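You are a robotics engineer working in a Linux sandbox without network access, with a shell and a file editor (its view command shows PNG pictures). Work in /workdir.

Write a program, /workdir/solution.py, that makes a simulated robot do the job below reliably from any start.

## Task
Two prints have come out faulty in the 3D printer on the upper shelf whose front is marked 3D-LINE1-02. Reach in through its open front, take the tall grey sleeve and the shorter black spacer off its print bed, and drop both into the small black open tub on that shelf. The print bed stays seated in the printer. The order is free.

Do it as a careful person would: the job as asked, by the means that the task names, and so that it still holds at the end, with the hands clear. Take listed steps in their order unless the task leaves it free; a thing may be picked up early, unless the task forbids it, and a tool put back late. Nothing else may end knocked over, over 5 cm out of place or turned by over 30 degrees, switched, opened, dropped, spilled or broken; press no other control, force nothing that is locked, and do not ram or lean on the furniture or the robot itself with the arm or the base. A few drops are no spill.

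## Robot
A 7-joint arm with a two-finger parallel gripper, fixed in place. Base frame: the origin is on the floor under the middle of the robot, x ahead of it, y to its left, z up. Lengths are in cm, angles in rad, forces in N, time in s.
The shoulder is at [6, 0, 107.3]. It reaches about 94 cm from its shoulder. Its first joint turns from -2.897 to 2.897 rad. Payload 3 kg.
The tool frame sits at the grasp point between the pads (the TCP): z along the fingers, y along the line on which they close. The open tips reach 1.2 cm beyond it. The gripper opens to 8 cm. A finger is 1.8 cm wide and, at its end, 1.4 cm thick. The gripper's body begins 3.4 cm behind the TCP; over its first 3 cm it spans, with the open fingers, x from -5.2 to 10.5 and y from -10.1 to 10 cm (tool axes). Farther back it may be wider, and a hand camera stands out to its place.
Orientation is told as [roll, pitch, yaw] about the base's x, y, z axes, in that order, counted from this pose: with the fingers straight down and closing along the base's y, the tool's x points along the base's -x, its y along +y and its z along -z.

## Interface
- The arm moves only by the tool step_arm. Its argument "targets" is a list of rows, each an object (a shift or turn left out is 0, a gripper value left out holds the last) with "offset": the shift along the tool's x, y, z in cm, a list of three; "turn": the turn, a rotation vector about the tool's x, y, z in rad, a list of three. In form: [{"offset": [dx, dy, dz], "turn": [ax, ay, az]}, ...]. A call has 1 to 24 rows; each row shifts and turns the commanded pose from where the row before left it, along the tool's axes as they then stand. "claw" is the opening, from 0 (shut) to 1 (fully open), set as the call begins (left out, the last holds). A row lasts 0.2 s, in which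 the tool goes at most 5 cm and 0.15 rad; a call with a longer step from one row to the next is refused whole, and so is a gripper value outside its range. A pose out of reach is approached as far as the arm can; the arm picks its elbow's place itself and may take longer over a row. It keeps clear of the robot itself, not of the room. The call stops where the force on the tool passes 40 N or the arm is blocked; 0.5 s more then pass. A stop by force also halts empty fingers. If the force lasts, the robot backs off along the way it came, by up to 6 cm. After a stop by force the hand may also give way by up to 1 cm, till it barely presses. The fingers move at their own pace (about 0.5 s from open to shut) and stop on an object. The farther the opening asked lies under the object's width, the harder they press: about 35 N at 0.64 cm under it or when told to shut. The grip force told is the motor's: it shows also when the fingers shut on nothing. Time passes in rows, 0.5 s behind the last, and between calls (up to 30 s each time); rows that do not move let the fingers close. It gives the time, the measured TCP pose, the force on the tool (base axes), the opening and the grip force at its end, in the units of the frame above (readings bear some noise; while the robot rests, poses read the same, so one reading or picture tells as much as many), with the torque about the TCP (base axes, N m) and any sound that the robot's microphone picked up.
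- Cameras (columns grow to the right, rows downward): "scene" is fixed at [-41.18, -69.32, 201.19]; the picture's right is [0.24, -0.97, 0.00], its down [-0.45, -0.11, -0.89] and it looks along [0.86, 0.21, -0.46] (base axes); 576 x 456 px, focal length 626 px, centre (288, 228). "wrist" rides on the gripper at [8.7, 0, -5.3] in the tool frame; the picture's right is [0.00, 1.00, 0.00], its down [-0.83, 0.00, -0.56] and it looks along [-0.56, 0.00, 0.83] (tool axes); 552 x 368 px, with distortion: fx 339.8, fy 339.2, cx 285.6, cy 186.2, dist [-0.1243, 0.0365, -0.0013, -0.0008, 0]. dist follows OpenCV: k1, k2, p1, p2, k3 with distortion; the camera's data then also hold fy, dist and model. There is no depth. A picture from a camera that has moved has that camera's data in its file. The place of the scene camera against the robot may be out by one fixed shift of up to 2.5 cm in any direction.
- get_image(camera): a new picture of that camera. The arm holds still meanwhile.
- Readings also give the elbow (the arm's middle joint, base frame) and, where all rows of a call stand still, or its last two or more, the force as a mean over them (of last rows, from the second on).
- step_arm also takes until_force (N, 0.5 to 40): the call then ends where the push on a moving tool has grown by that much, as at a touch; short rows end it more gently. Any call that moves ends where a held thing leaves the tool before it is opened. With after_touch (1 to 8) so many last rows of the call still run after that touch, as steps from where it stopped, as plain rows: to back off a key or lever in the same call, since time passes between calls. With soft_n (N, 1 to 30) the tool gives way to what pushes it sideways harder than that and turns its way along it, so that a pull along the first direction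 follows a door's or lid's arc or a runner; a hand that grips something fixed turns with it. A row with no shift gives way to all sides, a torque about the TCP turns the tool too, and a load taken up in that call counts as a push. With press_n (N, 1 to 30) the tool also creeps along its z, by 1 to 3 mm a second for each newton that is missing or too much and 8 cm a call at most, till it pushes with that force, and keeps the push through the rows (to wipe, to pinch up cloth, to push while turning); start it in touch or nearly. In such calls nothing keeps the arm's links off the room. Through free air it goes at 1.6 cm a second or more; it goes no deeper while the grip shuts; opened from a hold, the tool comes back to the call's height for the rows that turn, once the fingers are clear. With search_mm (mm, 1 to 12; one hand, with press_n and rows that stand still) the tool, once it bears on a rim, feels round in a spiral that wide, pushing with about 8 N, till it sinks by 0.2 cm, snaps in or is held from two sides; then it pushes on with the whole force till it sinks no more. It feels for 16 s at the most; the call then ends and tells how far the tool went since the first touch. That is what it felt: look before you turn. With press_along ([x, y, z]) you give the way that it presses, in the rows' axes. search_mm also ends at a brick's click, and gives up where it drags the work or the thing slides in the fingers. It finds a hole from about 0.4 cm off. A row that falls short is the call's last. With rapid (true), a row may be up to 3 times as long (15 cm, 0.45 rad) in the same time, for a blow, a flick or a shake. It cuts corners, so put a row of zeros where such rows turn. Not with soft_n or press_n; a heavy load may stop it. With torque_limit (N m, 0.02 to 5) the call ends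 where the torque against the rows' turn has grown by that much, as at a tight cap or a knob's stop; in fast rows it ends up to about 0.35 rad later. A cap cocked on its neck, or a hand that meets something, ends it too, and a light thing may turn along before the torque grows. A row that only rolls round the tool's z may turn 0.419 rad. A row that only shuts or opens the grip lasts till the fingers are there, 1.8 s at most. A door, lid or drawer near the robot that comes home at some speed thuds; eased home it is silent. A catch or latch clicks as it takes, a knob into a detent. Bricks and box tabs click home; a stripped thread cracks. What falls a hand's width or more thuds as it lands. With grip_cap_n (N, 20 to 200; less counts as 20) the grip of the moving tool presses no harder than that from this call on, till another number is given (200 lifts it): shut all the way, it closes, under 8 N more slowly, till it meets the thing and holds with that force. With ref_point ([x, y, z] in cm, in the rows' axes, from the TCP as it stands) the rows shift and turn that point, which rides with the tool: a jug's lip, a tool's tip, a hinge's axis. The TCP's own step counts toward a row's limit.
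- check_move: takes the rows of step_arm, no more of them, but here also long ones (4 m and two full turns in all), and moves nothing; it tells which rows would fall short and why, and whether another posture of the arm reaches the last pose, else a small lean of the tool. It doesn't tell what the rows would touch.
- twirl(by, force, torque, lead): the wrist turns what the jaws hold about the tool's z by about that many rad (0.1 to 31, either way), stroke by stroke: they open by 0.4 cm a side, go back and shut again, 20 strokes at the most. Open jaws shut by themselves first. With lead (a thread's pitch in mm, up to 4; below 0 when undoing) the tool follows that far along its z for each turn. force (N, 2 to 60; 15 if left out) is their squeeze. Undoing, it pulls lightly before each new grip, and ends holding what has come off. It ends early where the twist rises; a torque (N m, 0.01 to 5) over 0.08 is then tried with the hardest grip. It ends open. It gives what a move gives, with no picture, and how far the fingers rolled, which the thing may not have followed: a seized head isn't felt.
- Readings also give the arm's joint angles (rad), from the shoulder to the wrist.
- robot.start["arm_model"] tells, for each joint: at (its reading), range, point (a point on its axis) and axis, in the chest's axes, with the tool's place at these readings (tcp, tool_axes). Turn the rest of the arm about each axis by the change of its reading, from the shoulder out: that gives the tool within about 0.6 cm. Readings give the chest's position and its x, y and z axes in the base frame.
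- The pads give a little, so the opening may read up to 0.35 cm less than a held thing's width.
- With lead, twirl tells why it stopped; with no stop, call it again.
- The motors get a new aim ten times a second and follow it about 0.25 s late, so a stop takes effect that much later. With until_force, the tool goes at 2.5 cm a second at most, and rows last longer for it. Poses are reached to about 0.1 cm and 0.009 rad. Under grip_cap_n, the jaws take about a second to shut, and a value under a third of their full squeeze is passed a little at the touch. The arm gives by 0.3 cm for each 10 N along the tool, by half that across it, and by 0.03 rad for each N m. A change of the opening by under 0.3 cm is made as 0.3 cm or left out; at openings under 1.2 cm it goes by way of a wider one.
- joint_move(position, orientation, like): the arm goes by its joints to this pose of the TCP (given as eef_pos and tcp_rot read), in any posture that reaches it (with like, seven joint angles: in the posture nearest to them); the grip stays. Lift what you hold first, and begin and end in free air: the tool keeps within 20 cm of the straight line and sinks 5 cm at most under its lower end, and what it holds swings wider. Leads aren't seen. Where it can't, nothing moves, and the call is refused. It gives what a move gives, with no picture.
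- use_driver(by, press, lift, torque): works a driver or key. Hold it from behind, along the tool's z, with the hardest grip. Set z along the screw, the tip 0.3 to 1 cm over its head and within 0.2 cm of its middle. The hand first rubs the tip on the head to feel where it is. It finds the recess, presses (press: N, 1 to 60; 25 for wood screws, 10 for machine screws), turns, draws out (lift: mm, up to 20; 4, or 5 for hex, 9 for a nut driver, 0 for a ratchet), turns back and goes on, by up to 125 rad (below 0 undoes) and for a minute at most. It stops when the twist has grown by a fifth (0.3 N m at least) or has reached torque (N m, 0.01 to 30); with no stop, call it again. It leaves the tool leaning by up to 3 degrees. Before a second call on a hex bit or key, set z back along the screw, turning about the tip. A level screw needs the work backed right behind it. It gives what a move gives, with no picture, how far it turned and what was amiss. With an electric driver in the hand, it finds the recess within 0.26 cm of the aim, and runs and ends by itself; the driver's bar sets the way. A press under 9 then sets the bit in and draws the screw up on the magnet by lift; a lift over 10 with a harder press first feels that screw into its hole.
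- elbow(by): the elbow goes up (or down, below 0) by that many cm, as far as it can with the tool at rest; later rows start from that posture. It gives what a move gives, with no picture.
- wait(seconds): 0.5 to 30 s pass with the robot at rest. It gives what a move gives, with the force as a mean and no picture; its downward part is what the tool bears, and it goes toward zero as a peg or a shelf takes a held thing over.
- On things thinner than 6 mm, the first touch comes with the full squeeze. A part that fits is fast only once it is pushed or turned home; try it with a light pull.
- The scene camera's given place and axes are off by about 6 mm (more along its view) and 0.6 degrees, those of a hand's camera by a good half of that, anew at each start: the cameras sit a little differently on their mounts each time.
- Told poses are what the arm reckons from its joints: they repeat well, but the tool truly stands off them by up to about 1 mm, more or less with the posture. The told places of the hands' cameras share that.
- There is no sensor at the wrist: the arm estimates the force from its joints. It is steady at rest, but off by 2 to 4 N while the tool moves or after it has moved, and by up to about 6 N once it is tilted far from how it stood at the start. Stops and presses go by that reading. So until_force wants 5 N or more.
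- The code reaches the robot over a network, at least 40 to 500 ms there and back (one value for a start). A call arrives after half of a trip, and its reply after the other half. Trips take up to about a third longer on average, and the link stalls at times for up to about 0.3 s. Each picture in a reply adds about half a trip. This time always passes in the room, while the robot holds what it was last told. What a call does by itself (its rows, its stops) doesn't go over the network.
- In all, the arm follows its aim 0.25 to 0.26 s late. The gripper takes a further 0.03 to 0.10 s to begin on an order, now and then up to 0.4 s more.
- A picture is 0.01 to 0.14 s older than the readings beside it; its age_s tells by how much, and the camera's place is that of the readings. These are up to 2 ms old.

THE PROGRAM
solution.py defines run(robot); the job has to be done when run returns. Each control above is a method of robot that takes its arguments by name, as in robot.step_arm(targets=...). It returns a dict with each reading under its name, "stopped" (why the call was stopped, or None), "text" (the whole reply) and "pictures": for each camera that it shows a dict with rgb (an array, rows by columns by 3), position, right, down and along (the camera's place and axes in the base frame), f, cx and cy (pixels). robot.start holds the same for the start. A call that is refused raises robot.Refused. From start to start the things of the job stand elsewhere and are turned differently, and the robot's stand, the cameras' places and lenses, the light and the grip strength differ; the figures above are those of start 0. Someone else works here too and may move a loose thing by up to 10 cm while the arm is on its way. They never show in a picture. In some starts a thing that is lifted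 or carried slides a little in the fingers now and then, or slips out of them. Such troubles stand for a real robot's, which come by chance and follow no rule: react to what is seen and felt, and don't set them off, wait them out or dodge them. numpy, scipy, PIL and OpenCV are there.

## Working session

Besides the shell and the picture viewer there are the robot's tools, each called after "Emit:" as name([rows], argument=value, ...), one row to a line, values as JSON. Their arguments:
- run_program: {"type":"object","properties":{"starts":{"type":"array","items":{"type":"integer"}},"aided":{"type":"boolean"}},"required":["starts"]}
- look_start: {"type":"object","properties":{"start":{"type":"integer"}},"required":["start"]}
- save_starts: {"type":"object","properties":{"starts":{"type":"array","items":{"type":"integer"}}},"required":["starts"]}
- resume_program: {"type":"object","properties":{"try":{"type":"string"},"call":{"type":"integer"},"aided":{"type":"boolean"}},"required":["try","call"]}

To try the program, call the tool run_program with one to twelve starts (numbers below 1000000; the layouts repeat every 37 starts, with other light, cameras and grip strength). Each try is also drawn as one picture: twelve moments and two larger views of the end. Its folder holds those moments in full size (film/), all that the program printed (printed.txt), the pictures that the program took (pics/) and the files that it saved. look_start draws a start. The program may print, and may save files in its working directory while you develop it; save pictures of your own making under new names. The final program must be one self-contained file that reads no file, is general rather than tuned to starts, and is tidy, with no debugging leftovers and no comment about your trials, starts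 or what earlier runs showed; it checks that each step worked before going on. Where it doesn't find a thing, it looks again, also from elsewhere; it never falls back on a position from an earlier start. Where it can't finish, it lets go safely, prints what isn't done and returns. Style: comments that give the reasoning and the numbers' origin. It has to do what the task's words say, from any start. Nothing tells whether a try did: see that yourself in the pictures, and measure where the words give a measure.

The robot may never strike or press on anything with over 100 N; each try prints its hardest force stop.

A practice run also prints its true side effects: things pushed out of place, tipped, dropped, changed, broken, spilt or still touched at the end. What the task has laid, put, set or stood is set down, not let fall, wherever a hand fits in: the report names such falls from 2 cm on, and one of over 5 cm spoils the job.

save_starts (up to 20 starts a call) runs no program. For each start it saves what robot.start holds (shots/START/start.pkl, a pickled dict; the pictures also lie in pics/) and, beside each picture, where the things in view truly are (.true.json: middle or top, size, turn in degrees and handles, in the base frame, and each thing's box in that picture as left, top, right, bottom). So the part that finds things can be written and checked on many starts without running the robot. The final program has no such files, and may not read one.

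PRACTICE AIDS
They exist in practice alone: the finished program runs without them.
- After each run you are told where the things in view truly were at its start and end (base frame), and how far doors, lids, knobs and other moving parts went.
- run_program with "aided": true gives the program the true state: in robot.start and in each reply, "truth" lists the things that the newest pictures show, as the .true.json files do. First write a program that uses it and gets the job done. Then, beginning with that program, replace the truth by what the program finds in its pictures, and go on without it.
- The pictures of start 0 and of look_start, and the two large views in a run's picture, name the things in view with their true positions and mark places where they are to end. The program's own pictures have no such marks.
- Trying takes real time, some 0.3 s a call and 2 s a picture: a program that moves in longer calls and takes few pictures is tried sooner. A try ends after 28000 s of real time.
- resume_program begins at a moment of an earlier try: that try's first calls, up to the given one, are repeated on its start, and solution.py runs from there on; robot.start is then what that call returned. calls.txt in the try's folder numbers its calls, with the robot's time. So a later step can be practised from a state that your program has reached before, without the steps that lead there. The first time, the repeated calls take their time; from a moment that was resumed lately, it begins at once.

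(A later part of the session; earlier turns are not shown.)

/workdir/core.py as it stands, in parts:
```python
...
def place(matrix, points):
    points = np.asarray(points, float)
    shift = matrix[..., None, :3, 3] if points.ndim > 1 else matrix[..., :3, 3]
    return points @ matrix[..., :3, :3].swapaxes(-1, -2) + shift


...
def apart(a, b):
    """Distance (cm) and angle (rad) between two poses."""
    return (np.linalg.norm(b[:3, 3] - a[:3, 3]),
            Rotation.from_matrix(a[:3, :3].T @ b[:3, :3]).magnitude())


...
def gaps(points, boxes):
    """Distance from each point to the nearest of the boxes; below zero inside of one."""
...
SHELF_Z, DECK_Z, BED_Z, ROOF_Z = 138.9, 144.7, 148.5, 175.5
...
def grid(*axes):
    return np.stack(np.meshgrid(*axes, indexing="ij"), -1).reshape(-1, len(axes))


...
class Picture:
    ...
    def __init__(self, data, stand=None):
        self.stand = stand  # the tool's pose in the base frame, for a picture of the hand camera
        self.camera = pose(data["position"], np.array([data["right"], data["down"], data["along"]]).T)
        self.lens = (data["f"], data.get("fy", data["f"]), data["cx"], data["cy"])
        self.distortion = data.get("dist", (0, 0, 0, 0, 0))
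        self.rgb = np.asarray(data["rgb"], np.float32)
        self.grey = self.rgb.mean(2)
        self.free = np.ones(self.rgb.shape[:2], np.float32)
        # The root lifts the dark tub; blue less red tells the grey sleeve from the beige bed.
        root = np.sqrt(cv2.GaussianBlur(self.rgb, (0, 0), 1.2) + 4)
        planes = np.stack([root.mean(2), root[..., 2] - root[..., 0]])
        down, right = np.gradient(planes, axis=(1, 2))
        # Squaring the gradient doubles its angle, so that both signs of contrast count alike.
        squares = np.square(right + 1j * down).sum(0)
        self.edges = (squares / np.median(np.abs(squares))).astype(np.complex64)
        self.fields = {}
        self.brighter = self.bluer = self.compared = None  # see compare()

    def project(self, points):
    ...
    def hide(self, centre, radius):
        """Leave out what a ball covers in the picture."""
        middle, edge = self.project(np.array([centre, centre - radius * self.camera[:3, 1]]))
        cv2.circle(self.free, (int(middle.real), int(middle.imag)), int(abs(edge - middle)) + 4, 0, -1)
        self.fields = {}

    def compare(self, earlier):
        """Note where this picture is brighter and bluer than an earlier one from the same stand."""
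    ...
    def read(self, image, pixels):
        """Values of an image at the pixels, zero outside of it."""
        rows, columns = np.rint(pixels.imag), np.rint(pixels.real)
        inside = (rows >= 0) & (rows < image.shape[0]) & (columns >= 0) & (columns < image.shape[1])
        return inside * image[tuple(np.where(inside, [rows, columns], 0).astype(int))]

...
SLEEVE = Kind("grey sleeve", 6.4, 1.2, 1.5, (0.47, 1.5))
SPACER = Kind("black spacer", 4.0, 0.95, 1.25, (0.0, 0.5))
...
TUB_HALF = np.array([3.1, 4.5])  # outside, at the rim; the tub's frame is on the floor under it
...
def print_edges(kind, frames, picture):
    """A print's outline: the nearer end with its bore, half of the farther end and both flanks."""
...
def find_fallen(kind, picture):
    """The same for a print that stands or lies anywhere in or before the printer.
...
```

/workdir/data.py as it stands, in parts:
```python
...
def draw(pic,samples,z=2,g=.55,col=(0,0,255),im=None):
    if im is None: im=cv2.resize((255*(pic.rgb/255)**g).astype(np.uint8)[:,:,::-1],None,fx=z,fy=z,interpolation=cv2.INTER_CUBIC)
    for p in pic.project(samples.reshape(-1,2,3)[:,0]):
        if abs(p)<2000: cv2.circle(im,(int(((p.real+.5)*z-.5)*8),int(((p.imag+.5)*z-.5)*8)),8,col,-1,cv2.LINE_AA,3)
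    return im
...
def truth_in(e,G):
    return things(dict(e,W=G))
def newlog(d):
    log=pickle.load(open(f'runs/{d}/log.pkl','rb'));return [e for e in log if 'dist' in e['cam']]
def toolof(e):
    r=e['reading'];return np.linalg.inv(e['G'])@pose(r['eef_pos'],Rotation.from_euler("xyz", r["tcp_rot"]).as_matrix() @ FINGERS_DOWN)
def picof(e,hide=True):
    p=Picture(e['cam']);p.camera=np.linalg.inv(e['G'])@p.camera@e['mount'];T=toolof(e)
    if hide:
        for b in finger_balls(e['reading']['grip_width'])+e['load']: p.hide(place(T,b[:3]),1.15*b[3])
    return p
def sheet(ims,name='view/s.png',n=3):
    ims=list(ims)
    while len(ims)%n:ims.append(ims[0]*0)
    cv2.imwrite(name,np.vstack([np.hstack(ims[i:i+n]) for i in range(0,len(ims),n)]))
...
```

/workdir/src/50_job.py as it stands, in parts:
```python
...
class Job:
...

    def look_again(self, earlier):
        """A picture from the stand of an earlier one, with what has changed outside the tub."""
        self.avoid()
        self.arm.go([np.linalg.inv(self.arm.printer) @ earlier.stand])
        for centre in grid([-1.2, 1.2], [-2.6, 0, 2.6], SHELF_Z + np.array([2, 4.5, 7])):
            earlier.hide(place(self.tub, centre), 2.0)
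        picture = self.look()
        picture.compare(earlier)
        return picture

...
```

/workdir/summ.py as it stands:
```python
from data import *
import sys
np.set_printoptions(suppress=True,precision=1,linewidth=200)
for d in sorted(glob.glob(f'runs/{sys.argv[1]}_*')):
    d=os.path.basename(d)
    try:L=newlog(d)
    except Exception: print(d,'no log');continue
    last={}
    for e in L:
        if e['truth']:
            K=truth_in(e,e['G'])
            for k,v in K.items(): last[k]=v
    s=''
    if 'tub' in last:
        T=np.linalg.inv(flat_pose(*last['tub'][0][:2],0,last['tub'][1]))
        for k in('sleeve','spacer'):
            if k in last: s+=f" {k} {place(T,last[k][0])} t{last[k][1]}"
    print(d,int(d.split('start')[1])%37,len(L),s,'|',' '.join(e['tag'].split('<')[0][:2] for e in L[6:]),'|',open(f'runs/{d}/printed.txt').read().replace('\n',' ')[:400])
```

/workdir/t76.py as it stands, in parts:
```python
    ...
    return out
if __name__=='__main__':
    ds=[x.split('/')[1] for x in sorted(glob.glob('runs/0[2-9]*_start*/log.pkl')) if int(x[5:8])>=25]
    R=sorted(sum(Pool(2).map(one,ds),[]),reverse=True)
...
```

Emit:
run_program(starts=[214,224,225,226,227,228], aided=true)

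```text
start 214: the program ran to its end; ended at 261 s after 100 calls; force stops 0; side effects: none; picture: runs/046_start214/film.png
truly, at the start (base frame, cm): printed sleeve middle [54.4, 47.4, 151.7], turned -45.0 degrees; purge tub middle [71.7, 15.0, 142.8], turned 177.0 degrees; printed spacer middle [47.7, 53.4, 150.5], turned -45.0 degrees; upper right printer bed-down key middle [62.4, 22.5, 141.7], slid to -0.0 (shut 0.0, open 0.2); upper right printer start key middle [59.0, 25.9, 141.7], slid to -0.0 (shut 0.0, open 0.2)
truly, at the end (base frame, cm): printed sleeve middle [71.6, 16.8, 142.5], turned -88.0 degrees; purge tub middle [71.7, 15.0, 142.8], turned 177.0 degrees; printed spacer middle [71.2, 13.1, 141.3], turned -156.0 degrees; upper right printer start key middle [59.0, 25.9, 141.7], slid to -0.0 (shut 0.0, open 0.2); upper right printer bed-down key middle [62.4, 22.5, 141.7], slid to -0.0 (shut 0.0, open 0.2); upper right printer top lid middle [55.8, 50.7, 175.2], turned to -0.0 degrees (shut 0.0, open 100.0); print bed middle [56.6, 51.5, 148.1], turned -45.0 degrees; upper right printer middle [56.6, 51.5, 157.2], turned -45.0 degrees; upper right printer bed lift middle [59.2, 54.1, 146.6], slid to -0.0 (shut -0.2, open 16.9); upper right printer power switch middle [27.9, 56.5, 142.0], turned to 11.0 degrees (shut -11.0, open 11.0)
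truly, parts that move: upper right printer bed-down key slides from 0 (shut) to 2 (open) mm: -0 at the start, -0 to -0 on the way, -0 at the end; upper right printer start key slides from 0 (shut) to 2 (open) mm: -0 at the start, -0 to -0 on the way, -0 at the end; upper right printer bed lift slides from -2 (shut) to 169 (open) mm: -0 at the start, -0 to -0 on the way, -0 at the end; upper right printer power switch turns from -11 (shut) to 11 (open) degrees: 11 at the start, 11 to 11 on the way, 11 at the end; upper right printer top lid turns from 0 (shut) to 100 (open) degrees: -0 at the start, -0 to -0 on the way, -0 at the end
Trying again: the black spacer is no longer where it was.
miss black spacer 4.75 [-19.42 -33.58 147.54]
Trying again: the black spacer has missed the tub.
  ! stopped in row 6: the held thing left the tool; the commanded pose is now the measured one None t 191.8 [-21.26 -29.21 141.54] now [-20.44 -30.05 144.05]
Trying again: the move ended early (stopped in row 6: the held thing left the tool; the commanded pose is now the measured one).

start 224: the program ran to its end; ended at 136 s after 56 calls; force stops 0; side effects: none; picture: runs/046_start224/film.png
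truly, at the start (base frame, cm): printed sleeve middle [54.4, -40.3, 151.7], turned -135.0 degrees; purge tub middle [25.2, -63.8, 142.8], turned -40.0 degrees; printed spacer middle [60.5, -33.6, 150.5], turned -135.0 degrees
truly, at the end (base frame, cm): printed sleeve middle [24.4, -51.8, 140.3], turned -167.0 degrees; purge tub middle [25.1, -63.6, 142.8], turned -40.0 degrees; upper right printer start key middle [32.9, -44.8, 141.7], slid to -0.0 (shut 0.0, open 0.2); upper right printer bed-down key middle [29.6, -48.2, 141.7], slid to -0.0 (shut 0.0, open 0.2); upper right printer top lid middle [57.8, -41.6, 175.2], turned to -0.0 degrees (shut 0.0, open 100.0); print bed middle [58.6, -42.5, 148.1], turned -135.0 degrees; upper right printer middle [58.6, -42.5, 157.2], turned -135.0 degrees; upper right printer bed lift middle [61.2, -45.1, 146.6], slid to -0.0 (shut -0.2, open 16.9)
truly, parts that move: upper right printer top lid turns from 0 (shut) to 100 (open) degrees: -0 at the start, -0 to -0 on the way, -0 at the end; upper right printer bed lift slides from -2 (shut) to 169 (open) mm: -0 at the start, -0 to -0 on the way, -0 at the end; upper right printer start key slides from 0 (shut) to 2 (open) mm: -0 at the start, -0 to -0 on the way, -0 at the end; upper right printer power switch turns from -11 (shut) to 11 (open) degrees: 11 at the start, 11 to 11 on the way, 11 at the end; upper right printer bed-down key slides from 0 (shut) to 2 (open) mm: -0 at the start, -0 to -0 on the way, -0 at the end
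miss grey sleeve 9.0 [-13.89 -33.29 148.82]

start 225: the program ran to its end; ended at 86 s after 35 calls; force stops 0; side effects: none; picture: runs/046_start225/film.png
truly, at the start (base frame, cm): printed sleeve middle [58.0, 50.9, 151.7], turned -45.0 degrees; purge tub middle [73.9, 18.2, 142.8], turned -81.0 degrees; printed spacer middle [51.3, 56.9, 150.5], turned -45.0 degrees; upper right printer bed-down key middle [65.9, 26.0, 141.7], slid to -0.0 (shut 0.0, open 0.2); upper right printer start key middle [62.5, 29.4, 141.7], slid to -0.0 (shut 0.0, open 0.2)
truly, at the end (base frame, cm): printed sleeve middle [62.4, 25.7, 140.3], turned -135.0 degrees; purge tub middle [76.8, 18.8, 142.8], turned -81.0 degrees; printed spacer middle [51.3, 56.9, 150.5], turned -45.0 degrees; upper right printer start key middle [62.5, 29.4, 141.7], slid to -0.0 (shut 0.0, open 0.2); upper right printer bed-down key middle [65.9, 26.0, 141.7], slid to -0.0 (shut 0.0, open 0.2); upper right printer top lid middle [59.3, 54.2, 175.2], turned to -0.0 degrees (shut 0.0, open 100.0); print bed middle [60.2, 55.1, 148.1], turned -45.0 degrees; upper right printer middle [60.2, 55.1, 157.2], turned -45.0 degrees; upper right printer bed lift middle [62.7, 57.7, 146.6], slid to -0.0 (shut -0.2, open 16.9)
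truly, parts that move: upper right printer bed-down key slides from 0 (shut) to 2 (open) mm: -0 at the start, -0 to -0 on the way, -0 at the end; upper right printer start key slides from 0 (shut) to 2 (open) mm: -0 at the start, -0 to -0 on the way, -0 at the end; upper right printer bed lift slides from -2 (shut) to 169 (open) mm: -0 at the start, -0 to -0 on the way, -0 at the end; upper right printer top lid turns from 0 (shut) to 100 (open) degrees: -0 at the start, -0 to -0 on the way, -0 at the end; upper right printer power switch turns from -11 (shut) to 11 (open) degrees: 11 at the start, 11 to 11 on the way, 11 at the end
miss grey sleeve 9.25 [-19.   -28.65 148.88]
Trying again: the grey sleeve has missed the tub.
Giving up: 1.00125 is not a number from 0 to 1.
Not done: the grey sleeve isn't known to be in the tub.
Not done: the black spacer isn't known to be in the tub.

start 226: the program ran to its end; ended at 260 s after 94 calls; force stops 0; side effects: none; picture: runs/046_start226/film.png
truly, at the start (base frame, cm): printed sleeve middle [47.0, -20.0, 151.7], turned -90.0 degrees; purge tub middle [35.5, -57.5, 142.8], turned -30.0 degrees; printed spacer middle [46.5, -11.0, 150.5], turned -90.0 degrees; upper right printer start key middle [35.0, -38.4, 141.7], slid to -0.0 (shut 0.0, open 0.2); upper right printer bed-down key middle [35.0, -43.2, 141.7], slid to -0.0 (shut 0.0, open 0.2); upper right printer power switch middle [34.7, 5.2, 142.0], turned to 11.0 degrees (shut -11.0, open 11.0); print bed middle [51.5, -18.6, 148.1], turned -90.0 degrees; upper right printer bed lift middle [55.1, -18.6, 146.6], slid to -0.0 (shut -0.2, open 16.9); snap hook middle [23.6, -67.0, 130.9], turned -90.0 degrees; upper right printer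 middle [51.5, -18.6, 157.2], turned -90.0 degrees
truly, at the end (base frame, cm): printed sleeve middle [35.6, -55.2, 142.7], turned -173.0 degrees; purge tub middle [35.8, -56.7, 142.8], turned -31.0 degrees; printed spacer middle [34.4, -59.1, 143.3], turned -171.0 degrees; upper right printer start key middle [35.0, -38.4, 141.7], slid to -0.0 (shut 0.0, open 0.2); upper right printer bed-down key middle [35.0, -43.2, 141.7], slid to -0.0 (shut 0.0, open 0.2); upper right printer top lid middle [50.3, -18.6, 175.2], turned to -0.0 degrees (shut 0.0, open 100.0); print bed middle [51.5, -18.6, 148.1], turned -90.0 degrees; upper right printer middle [51.5, -18.6, 157.2], turned -90.0 degrees; upper right printer bed lift middle [55.1, -18.6, 146.6], slid to -0.0 (shut -0.2, open 16.9); upper right printer power switch middle [34.7, 5.2, 142.0], turned to 11.0 degrees (shut -11.0, open 11.0)
truly, parts that move: upper right printer start key slides from 0 (shut) to 2 (open) mm: -0 at the start, -0 to -0 on the way, -0 at the end; upper right printer bed-down key slides from 0 (shut) to 2 (open) mm: -0 at the start, -0 to -0 on the way, -0 at the end; upper right printer power switch turns from -11 (shut) to 11 (open) degrees: 11 at the start, 11 to 11 on the way, 11 at the end; upper right printer bed lift slides from -2 (shut) to 169 (open) mm: -0 at the start, -0 to -0 on the way, -0 at the end; upper right printer top lid turns from 0 (shut) to 100 (open) degrees: -0 at the start, -0 to -0 on the way, -0 at the end
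miss black spacer 6.0 [-19.17 -34.1  147.63]
Trying again: the black spacer has missed the tub.
Trying again: the black spacer is no longer where it was.

start 227: the program ran to its end; ended at 132 s after 55 calls; force stops 0; side effects: none; picture: runs/046_start227/film.png
truly, at the start (base frame, cm): printed sleeve middle [57.0, 10.0, 151.7], turned -90.0 degrees; purge tub middle [54.0, -27.5, 142.8], turned -112.0 degrees; printed spacer middle [56.5, 19.0, 150.5], turned -90.0 degrees; print bed middle [61.5, 11.4, 148.1], turned -90.0 degrees
truly, at the end (base frame, cm): printed sleeve middle [56.7, -27.5, 140.7], turned -105.0 degrees; purge tub middle [55.9, -27.7, 142.8], turned -112.0 degrees; upper right printer start key middle [45.0, -8.4, 141.7], slid to -0.0 (shut 0.0, open 0.2); upper right printer bed-down key middle [45.0, -13.2, 141.7], slid to -0.0 (shut 0.0, open 0.2); upper right printer top lid middle [60.3, 11.4, 175.2], turned to -0.0 degrees (shut 0.0, open 100.0); print bed middle [61.5, 11.4, 148.1], turned -90.0 degrees; upper right printer middle [61.5, 11.4, 157.2], turned -90.0 degrees; upper right printer bed lift middle [65.1, 11.4, 146.6], slid to 0.0 (shut -0.2, open 16.9)
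truly, parts that move: upper right printer start key slides from 0 (shut) to 2 (open) mm: -0 at the start, -0 to -0 on the way, -0 at the end; upper right printer bed-down key slides from 0 (shut) to 2 (open) mm: -0 at the start, -0 to -0 on the way, -0 at the end; upper right printer top lid turns from 0 (shut) to 100 (open) degrees: -0 at the start, -0 to -0 on the way, -0 at the end; upper right printer bed lift slides from -2 (shut) to 169 (open) mm: -0 at the start, -0 to -0 on the way, 0 at the end; upper right printer power switch turns from -11 (shut) to 11 (open) degrees: 11 at the start, 11 to 11 on the way, 11 at the end
miss black spacer 4.5 [-11.07 -35.54 147.59]

start 228: the program ran to its end; ended at 148 s after 55 calls; force stops 0; side effects: none; picture: runs/046_start228/film.png
truly, at the start (base frame, cm): printed sleeve middle [62.0, -5.0, 151.7], turned -90.0 degrees; purge tub middle [57.0, -40.1, 142.8], turned 72.0 degrees; printed spacer middle [61.5, 4.0, 150.5], turned -90.0 degrees; upper right printer start key middle [50.0, -23.4, 141.7], slid to -0.0 (shut 0.0, open 0.2); print bed middle [66.5, -3.6, 148.1], turned -90.0 degrees; upper right printer bed lift middle [70.1, -3.6, 146.6], slid to -0.0 (shut -0.2, open 16.9); upper right printer middle [66.5, -3.6, 157.2], turned -90.0 degrees
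truly, at the end (base frame, cm): printed sleeve middle [44.5, -36.8, 140.3], turned 58.0 degrees; purge tub middle [56.8, -40.0, 142.8], turned 72.0 degrees; printed spacer middle [58.2, -41.5, 140.4], turned -109.0 degrees; upper right printer start key middle [50.0, -23.4, 141.7], slid to -0.0 (shut 0.0, open 0.2); upper right printer bed-down key middle [50.0, -28.2, 141.7], slid to -0.0 (shut 0.0, open 0.2); upper right printer top lid middle [65.3, -3.6, 175.2], turned to -0.0 degrees (shut 0.0, open 100.0); print bed middle [66.5, -3.6, 148.1], turned -90.0 degrees; upper right printer middle [66.5, -3.6, 157.2], turned -90.0 degrees; upper right printer bed lift middle [70.1, -3.6, 146.6], slid to -0.0 (shut -0.2, open 16.9)
truly, parts that move: upper right printer start key slides from 0 (shut) to 2 (open) mm: -0 at the start, -0 to -0 on the way, -0 at the end; upper right printer bed lift slides from -2 (shut) to 169 (open) mm: -0 at the start, -0 to -0 on the way, -0 at the end; upper right printer top lid turns from 0 (shut) to 100 (open) degrees: -0 at the start, -0 to -0 on the way, -0 at the end; upper right printer print head slides from -211 (shut) to 211 (open) mm: -205 at the start, -205 to -205 on the way, -205 at the end; upper right printer power switch turns from -11 (shut) to 11 (open) degrees: 11 at the start, 11 to 11 on the way, 11 at the end; upper right printer bed-down key slides from 0 (shut) to 2 (open) mm: -0 at the start, -0 to -0 on the way, -0 at the end
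miss grey sleeve 8.75 [-14.89 -31.92 148.79]
```

```bash
cd /workdir && python summ.py 046
```

```text
046_start214 29 32  sleeve [ -0.2   1.8 142.5] t0 spacer [ -0.4  -1.9 141.3] t180 | si si si ai ch lo si si lo si si si ai ch lo si si si lo lo si si si ai ch lo | Trying again: the black spacer is no longer where it was. miss black spacer 4.75 [-19.42 -33.58 147.54] Trying again: the black spacer has missed the tub.   ! stopped in row 6: the held thing left the tool; the commanded pose is now the measured one None t 191.8 [-21.26 -29.21 141.54] now [-20.44 -30.05 144.05] Trying again: the move ended early (stopped in row 6: the held thing left the tool; the
046_start224 2 20  sleeve [ -8.1   8.6 140.3] t93 spacer [ -0.5   2.  141.3] t0 | si si si ai ai ch lo lo si si si ai ch lo | miss grey sleeve 9.0 [-13.89 -33.29 148.82] 
046_start225 3 12  sleeve [  9.1  13.1 140.3] t93 spacer [ 41.6  19.2 150.5] t0 | si si si ai ch lo | miss grey sleeve 9.25 [-19.   -28.65 148.88] Trying again: the grey sleeve has missed the tub. Giving up: 1.00125 is not a number from 0 to 1. Not done: the grey sleeve isn't known to be in the tub. Not done: the black spacer isn't known to be in the tub. 
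046_start226 4 32  sleeve [ -0.9   1.2 142.7] t40 spacer [  0.   -2.8 143.3] t14 | si si si ai ch lo lo si si si ai ch lo si lo lo lo lo lo lo si si si ai ch lo | miss black spacer 6.0 [-19.17 -34.1  147.63] Trying again: the black spacer has missed the tub. Trying again: the black spacer is no longer where it was. 
046_start227 5 19  sleeve [  0.5  -0.7 140.7] t93 spacer [  6.3   6.6 140. ] t95 | si si si ai ch lo lo si si si ai ch lo | miss black spacer 4.5 [-11.07 -35.54 147.59] 
046_start228 6 19  sleeve [ -0.8  12.7 140.3] t93 spacer [ -1.   -1.8 140.4] t95 | si si si ai ch lo lo si si si ai ch lo | miss grey sleeve 8.75 [-14.89 -31.92 148.79] 
```

```bash
cd /workdir && cat > t78.py <<'E'
from data import *
np.set_printoptions(suppress=True,precision=1,linewidth=200)
ims=[]
for d,kind,n in (('046_start224',SLEEVE,0),('046_start227',SPACER,1),('046_start228',SLEEVE,0)):
    L=newlog(d);i=[i for i,e in enumerate(L) if e['tag'].startswith('check_tub')][n]
    k=kind.name.split()[1];K=[truth_in(e,e['G']).get(k) for e in L[i:]];K=[x for x in K if x]
    near,far=picof(L[i]),picof(L[i+1]);e0=dict(L[2],G=L[i]['G'],mount=L[i]['mount']);old=picof(e0);tub=L[i+1]['tub']
    for c in grid([-1.2, 1.2], [-2.6, 0, 2.6], SHELF_Z + np.array([2, 4.5, 7])): old.hide(place(tub,c),2.0)
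    far.compare(old);f,sh=find_fallen(kind,far);print(d,K[0],K[-1],sh,None if f is None else f[:3,3])
    a=draw(near,np.zeros((0,2,3)),z=1);b=draw(far,np.zeros((0,2,3)) if f is None else print_edges(kind,f,far),z=1);b[~far.compared]=b[~far.compared]*0.7+(60,0,0)
    ims+=[a,b,draw(old,np.zeros((0,2,3)),z=1)]
sheet(ims)
E
OMP_NUM_THREADS=1 python t78.py
```

```text
046_start224 (array([-17.6, -30.8, 140.3]), 93) (array([-17.6, -30.8, 140.3]), 93) 0.0 None
046_start227 (array([ -9.5, -30.8, 140. ]), 95) (array([ -9.5, -30.8, 140. ]), 95) 0.0 None
046_start228 (array([-22. , -33.1, 140.3]), 93) (array([-22. , -33.1, 140.3]), 93) 0.3224954837170489 [-23.7 -30.7 142.1]
```

View /workdir/view/s.png

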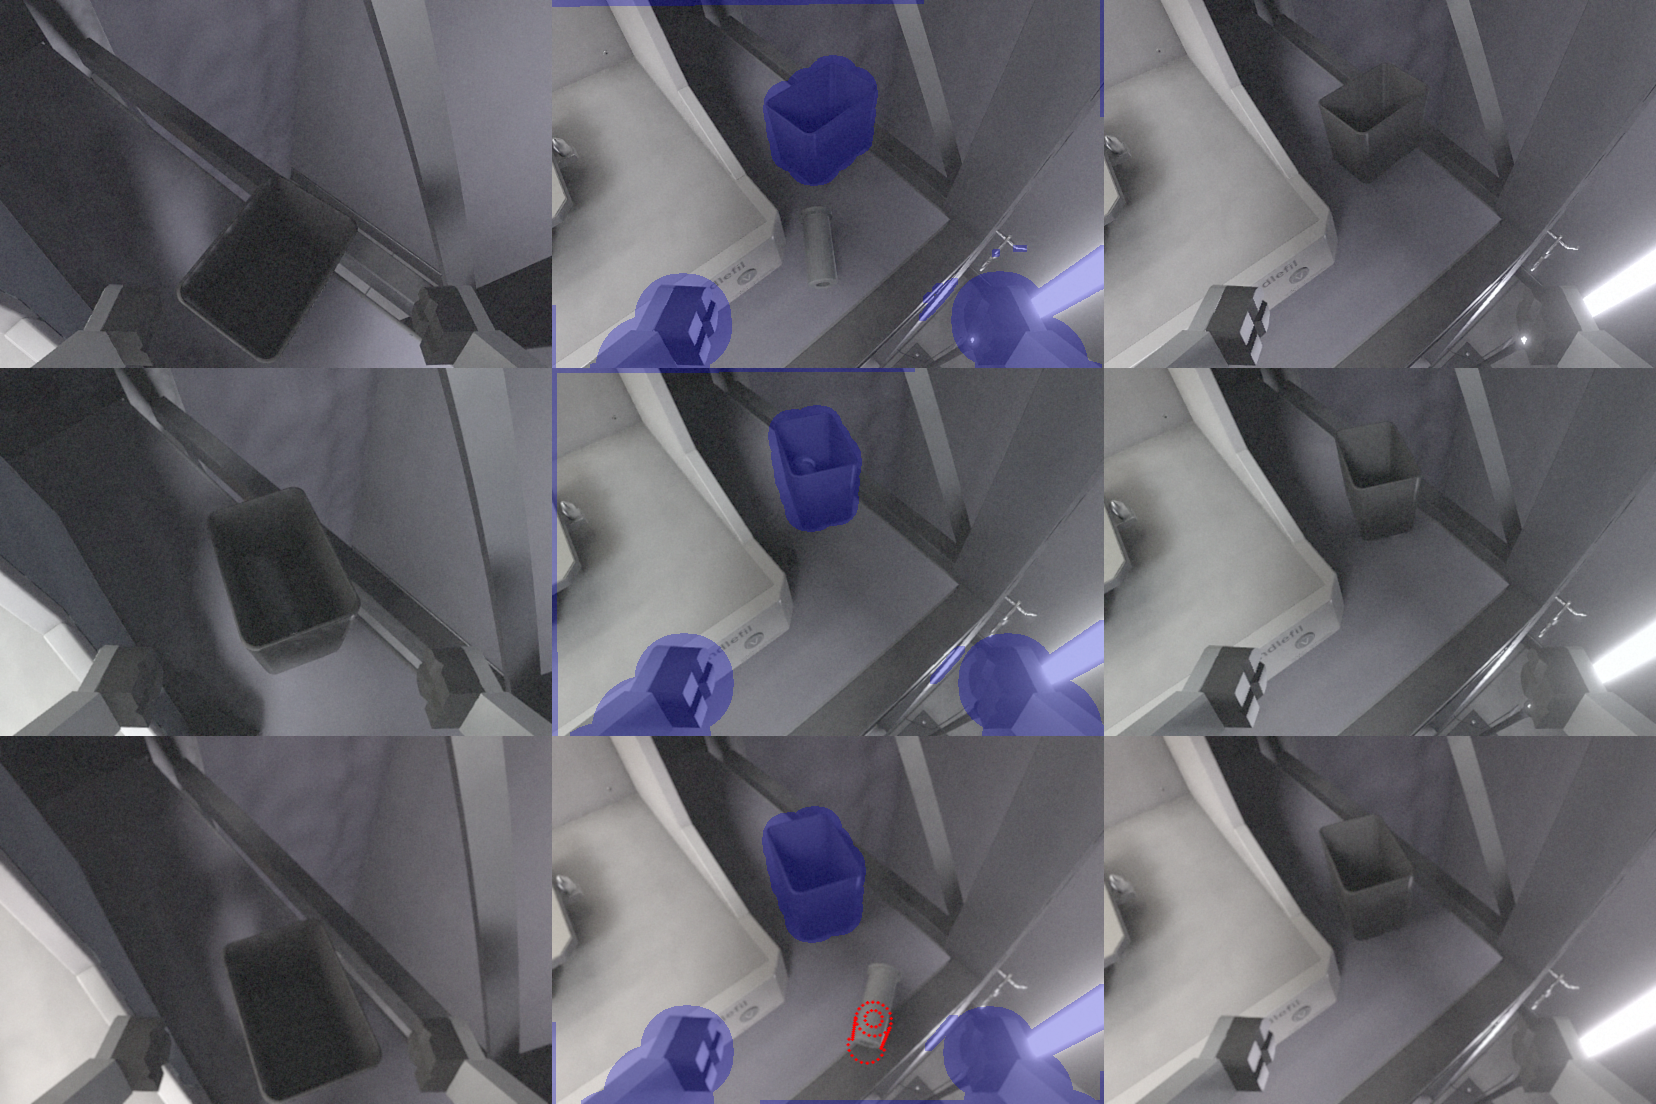

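```bash
cd /workdir && grep -l "find_fallen" t*.py | tr '\n' ' '; cat > t79.py <<'E'
"""all compared pictures in the logs, with the truth: data set for find_fallen"""
from data import *
np.set_printoptions(suppress=True,precision=2,linewidth=200)
def pair(L,i):
    e=L[i];p=picof(e);T=toolof(e)
    first=[j for j,x in enumerate(L[:i]) if x['tag'].startswith('look_from<survey')]
    G=e['G'];j=min(first,key=lambda j:apart(toolof(dict(L[j],G=G)),T)[0]);old=picof(dict(L[j],G=G,mount=e['mount']))
    if apart(toolof(dict(L[j],G=G)),T)[0]>1: return None
    for c in grid([-1.2, 1.2], [-2.6, 0, 2.6], SHELF_Z + np.array([2, 4.5, 7])): old.hide(place(e['tub'],c),2.0)
    if j==first[-1]:
        for kind,uv in ((SLEEVE,(-4.5,-1.4)),(SPACER,(-5,7.6))):
            for z in np.linspace(-1,1,4)*(kind.length/2-kind.radius): old.hide(np.r_[uv,BED_Z+kind.length/2+z],1.25*kind.radius)
    p.compare(old);return p,first.index(j)
def where(L,i,k):
    for e in L[i:i+1]+L[i+1:i+3]+L[i-1:i]:
        if e['truth'] and not e['held']:
            K=truth_in(e,L[i]['G'])
            if k in K: return K[k]
def cases():
    for f in sorted(glob.glob('runs/0[2-9]*_start*/log.pkl')):
        d=f.split('/')[1]
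        try: L=newlog(d)
        except Exception: continue
        for i,e in enumerate(L):
            if e.get('tag','').startswith('look_again') and e['truth'] is not None: yield d,L,i
if __name__=='__main__':
    n=0
    for d,L,i in cases():
        n+=1
        for kind in (SLEEVE,SPACER):
            w=where(L,i,kind.name.split()[1])
            if w and w[0][2]<143 and gaps(w[0][None],[(L[i]['tub'],np.r_[TUB_HALF,200])])[0]>0:
                r=pair(L,i)
                if not r: continue
                p,view=r;q=p.project(w[0]+grid([-.4,0,.4],[-.4,0,.4],[0.3]))
                if p.read(p.compared,q).mean()>0.5: print(d,i,'view',view,kind.name[-6:],w[0].round(1),w[1],'brighter',np.median(p.read(p.brighter,q)).round(2),'bluer',np.median(p.read(p.bluer,q)).round(3),'share',round(float(find_fallen(kind,p)[1]),2))
    print(n)
E
OMP_NUM_THREADS=1 python t79.py
```

```text
t42.py t45.py t46.py t52.py t57.py t78.py 021_start40 27 view 3 spacer [-19.2 -26.7 141.3] 0 brighter -0.24 bluer -0.06 share 0.53
021_start40 28 view 1 sleeve [-19.2 -29.7 142.5] 0 brighter -0.64 bluer -0.055 share 0.56
021_start40 28 view 1 spacer [-19.2 -26.7 141.3] 0 brighter -1.27 bluer -0.078 share 0.54
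021_start40 31 view 3 spacer [-19.2 -26.7 141.3] 0 brighter -0.2 bluer -0.065 share 0.46
021_start40 32 view 1 sleeve [-19.2 -29.7 142.5] 0 brighter -0.64 bluer -0.077 share 0.6
021_start40 32 view 1 spacer [-19.2 -26.7 141.3] 0 brighter -1.23 bluer -0.055 share 0.53
021_start40 36 view 3 spacer [-19.2 -26.7 141.3] 0 brighter -0.16 bluer -0.08 share 0.46
021_start40 37 view 1 sleeve [-19.1 -29.8 142.5] 0 brighter -0.58 bluer -0.058 share 0.62
021_start40 37 view 1 spacer [-19.2 -26.7 141.3] 0 brighter -1.22 bluer -0.048 share 0.56
021_start42 16 view 0 sleeve [-24.4 -41.  140.1] 90 brighter 0.87 bluer 0.0 share 0.83
021_start42 22 view 1 sleeve [-24.4 -41.  140.1] 90 brighter 0.67 bluer -0.0 share 0.62
021_start42 25 view 0 sleeve [-24.4 -41.  140.1] 90 brighter 0.86 bluer 0.0 share 0.82
021_start42 28 view 0 sleeve [-24.4 -41.  140.1] 90 brighter 0.85 bluer 0.0 share 0.82
021_start51 10 view 3 sleeve [-22.1 -35.7 140.3] 93 brighter 0.14 bluer -0.131 share 0.43
021_start51 11 view 1 sleeve [-22.1 -35.7 140.3] 93 brighter 0.4 bluer -0.115 share 0.67
021_start51 16 view 3 sleeve [-22.1 -35.7 140.3] 93 brighter 0.15 bluer -0.132 share 0.4
021_start51 17 view 1 sleeve [-22.1 -35.7 140.3] 93 brighter 0.39 bluer -0.111 share 0.7
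021_start51 20 view 3 sleeve [-22.1 -35.7 140.3] 93 brighter 0.14 bluer -0.131 share 0.39
021_start51 21 view 1 sleeve [-22.1 -35.7 140.3] 93 brighter 0.41 bluer -0.113 share 0.72
021_start51 24 view 3 sleeve [-22.1 -35.7 140.3] 93 brighter 0.15 bluer -0.133 share 0.42
021_start51 25 view 1 sleeve [-22.1 -35.7 140.3] 93 brighter 0.42 bluer -0.117 share 0.68
021_start51 28 view 3 sleeve [-22.1 -35.7 140.3] 93 brighter 0.15 bluer -0.131 share 0.46
021_start51 29 view 1 sleeve [-22.1 -35.7 140.3] 93 brighter 0.39 bluer -0.113 share 0.65
021_start51 34 view 3 sleeve [-22.1 -35.7 140.3] 93 brighter 0.14 bluer -0.133 share 0.42
021_start51 35 view 1 sleeve [-22.1 -35.7 140.3] 93 brighter 0.4 bluer -0.111 share 0.67
021_start51 41 view 3 sleeve [-22.1 -35.7 140.3] 93 brighter 0.14 bluer -0.131 share 0.48
021_start51 42 view 1 sleeve [-22.1 -35.7 140.3] 93 brighter 0.41 bluer -0.112 share 0.68
021_start51 45 view 3 sleeve [-22.1 -35.7 140.3] 93 brighter 0.13 bluer -0.131 share 0.44
021_start51 46 view 1 sleeve [-22.1 -35.7 140.3] 93 brighter 0.43 bluer -0.112 share 0.74
021_start51 51 view 3 sleeve [-22.1 -35.7 140.3] 93 brighter 0.15 bluer -0.132 share 0.44
021_start51 52 view 1 sleeve [-22.1 -35.7 140.3] 93 brighter 0.39 bluer -0.115 share 0.7
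025_start88 17 view 0 spacer [-24.2 -22.1 140. ] 95 brighter -0.06 bluer 0.0 share 0.47
046_start214 20 view 1 spacer [-21.3 -29.2 140. ] 95 brighter -0.53 bluer 0.0 share 0.82
046_start214 25 view 3 spacer [-20.1 -29.9 140. ] 95 brighter -0.47 bluer 0.0 share 0.8
046_start224 12 view 1 sleeve [-17.6 -30.8 140.3] 93 brighter 0.05 bluer -0.037 share 0.0
046_start224 19 view 1 sleeve [-17.6 -30.8 140.3] 93 brighter 0.05 bluer -0.046 share 0.0
046_start225 11 view 1 sleeve [-19.2 -22.3 140.3] 93 brighter 0.3 bluer -0.058 share 0.62
046_start226 18 view 1 spacer [-19.3 -33.2 140.9] 0 brighter -0.41 bluer -0.064 share 0.76
046_start226 22 view 0 spacer [-22.9 -38.6 140.9] 0 brighter -0.71 bluer -0.05 share 0.57
046_start226 23 view 1 spacer [-22.9 -38.6 140.9] 0 brighter -0.45 bluer -0.042 share 0.65
046_start227 18 view 1 spacer [ -9.5 -30.8 140. ] 95 brighter -0.12 bluer 0.0 share 0.0
046_start228 11 view 1 sleeve [-22.  -33.1 140.3] 93 brighter 0.1 bluer -0.08 share 0.32
046_start228 18 view 1 sleeve [-22.  -33.1 140.3] 93 brighter 0.12 bluer -0.079 share 0.37
426
```

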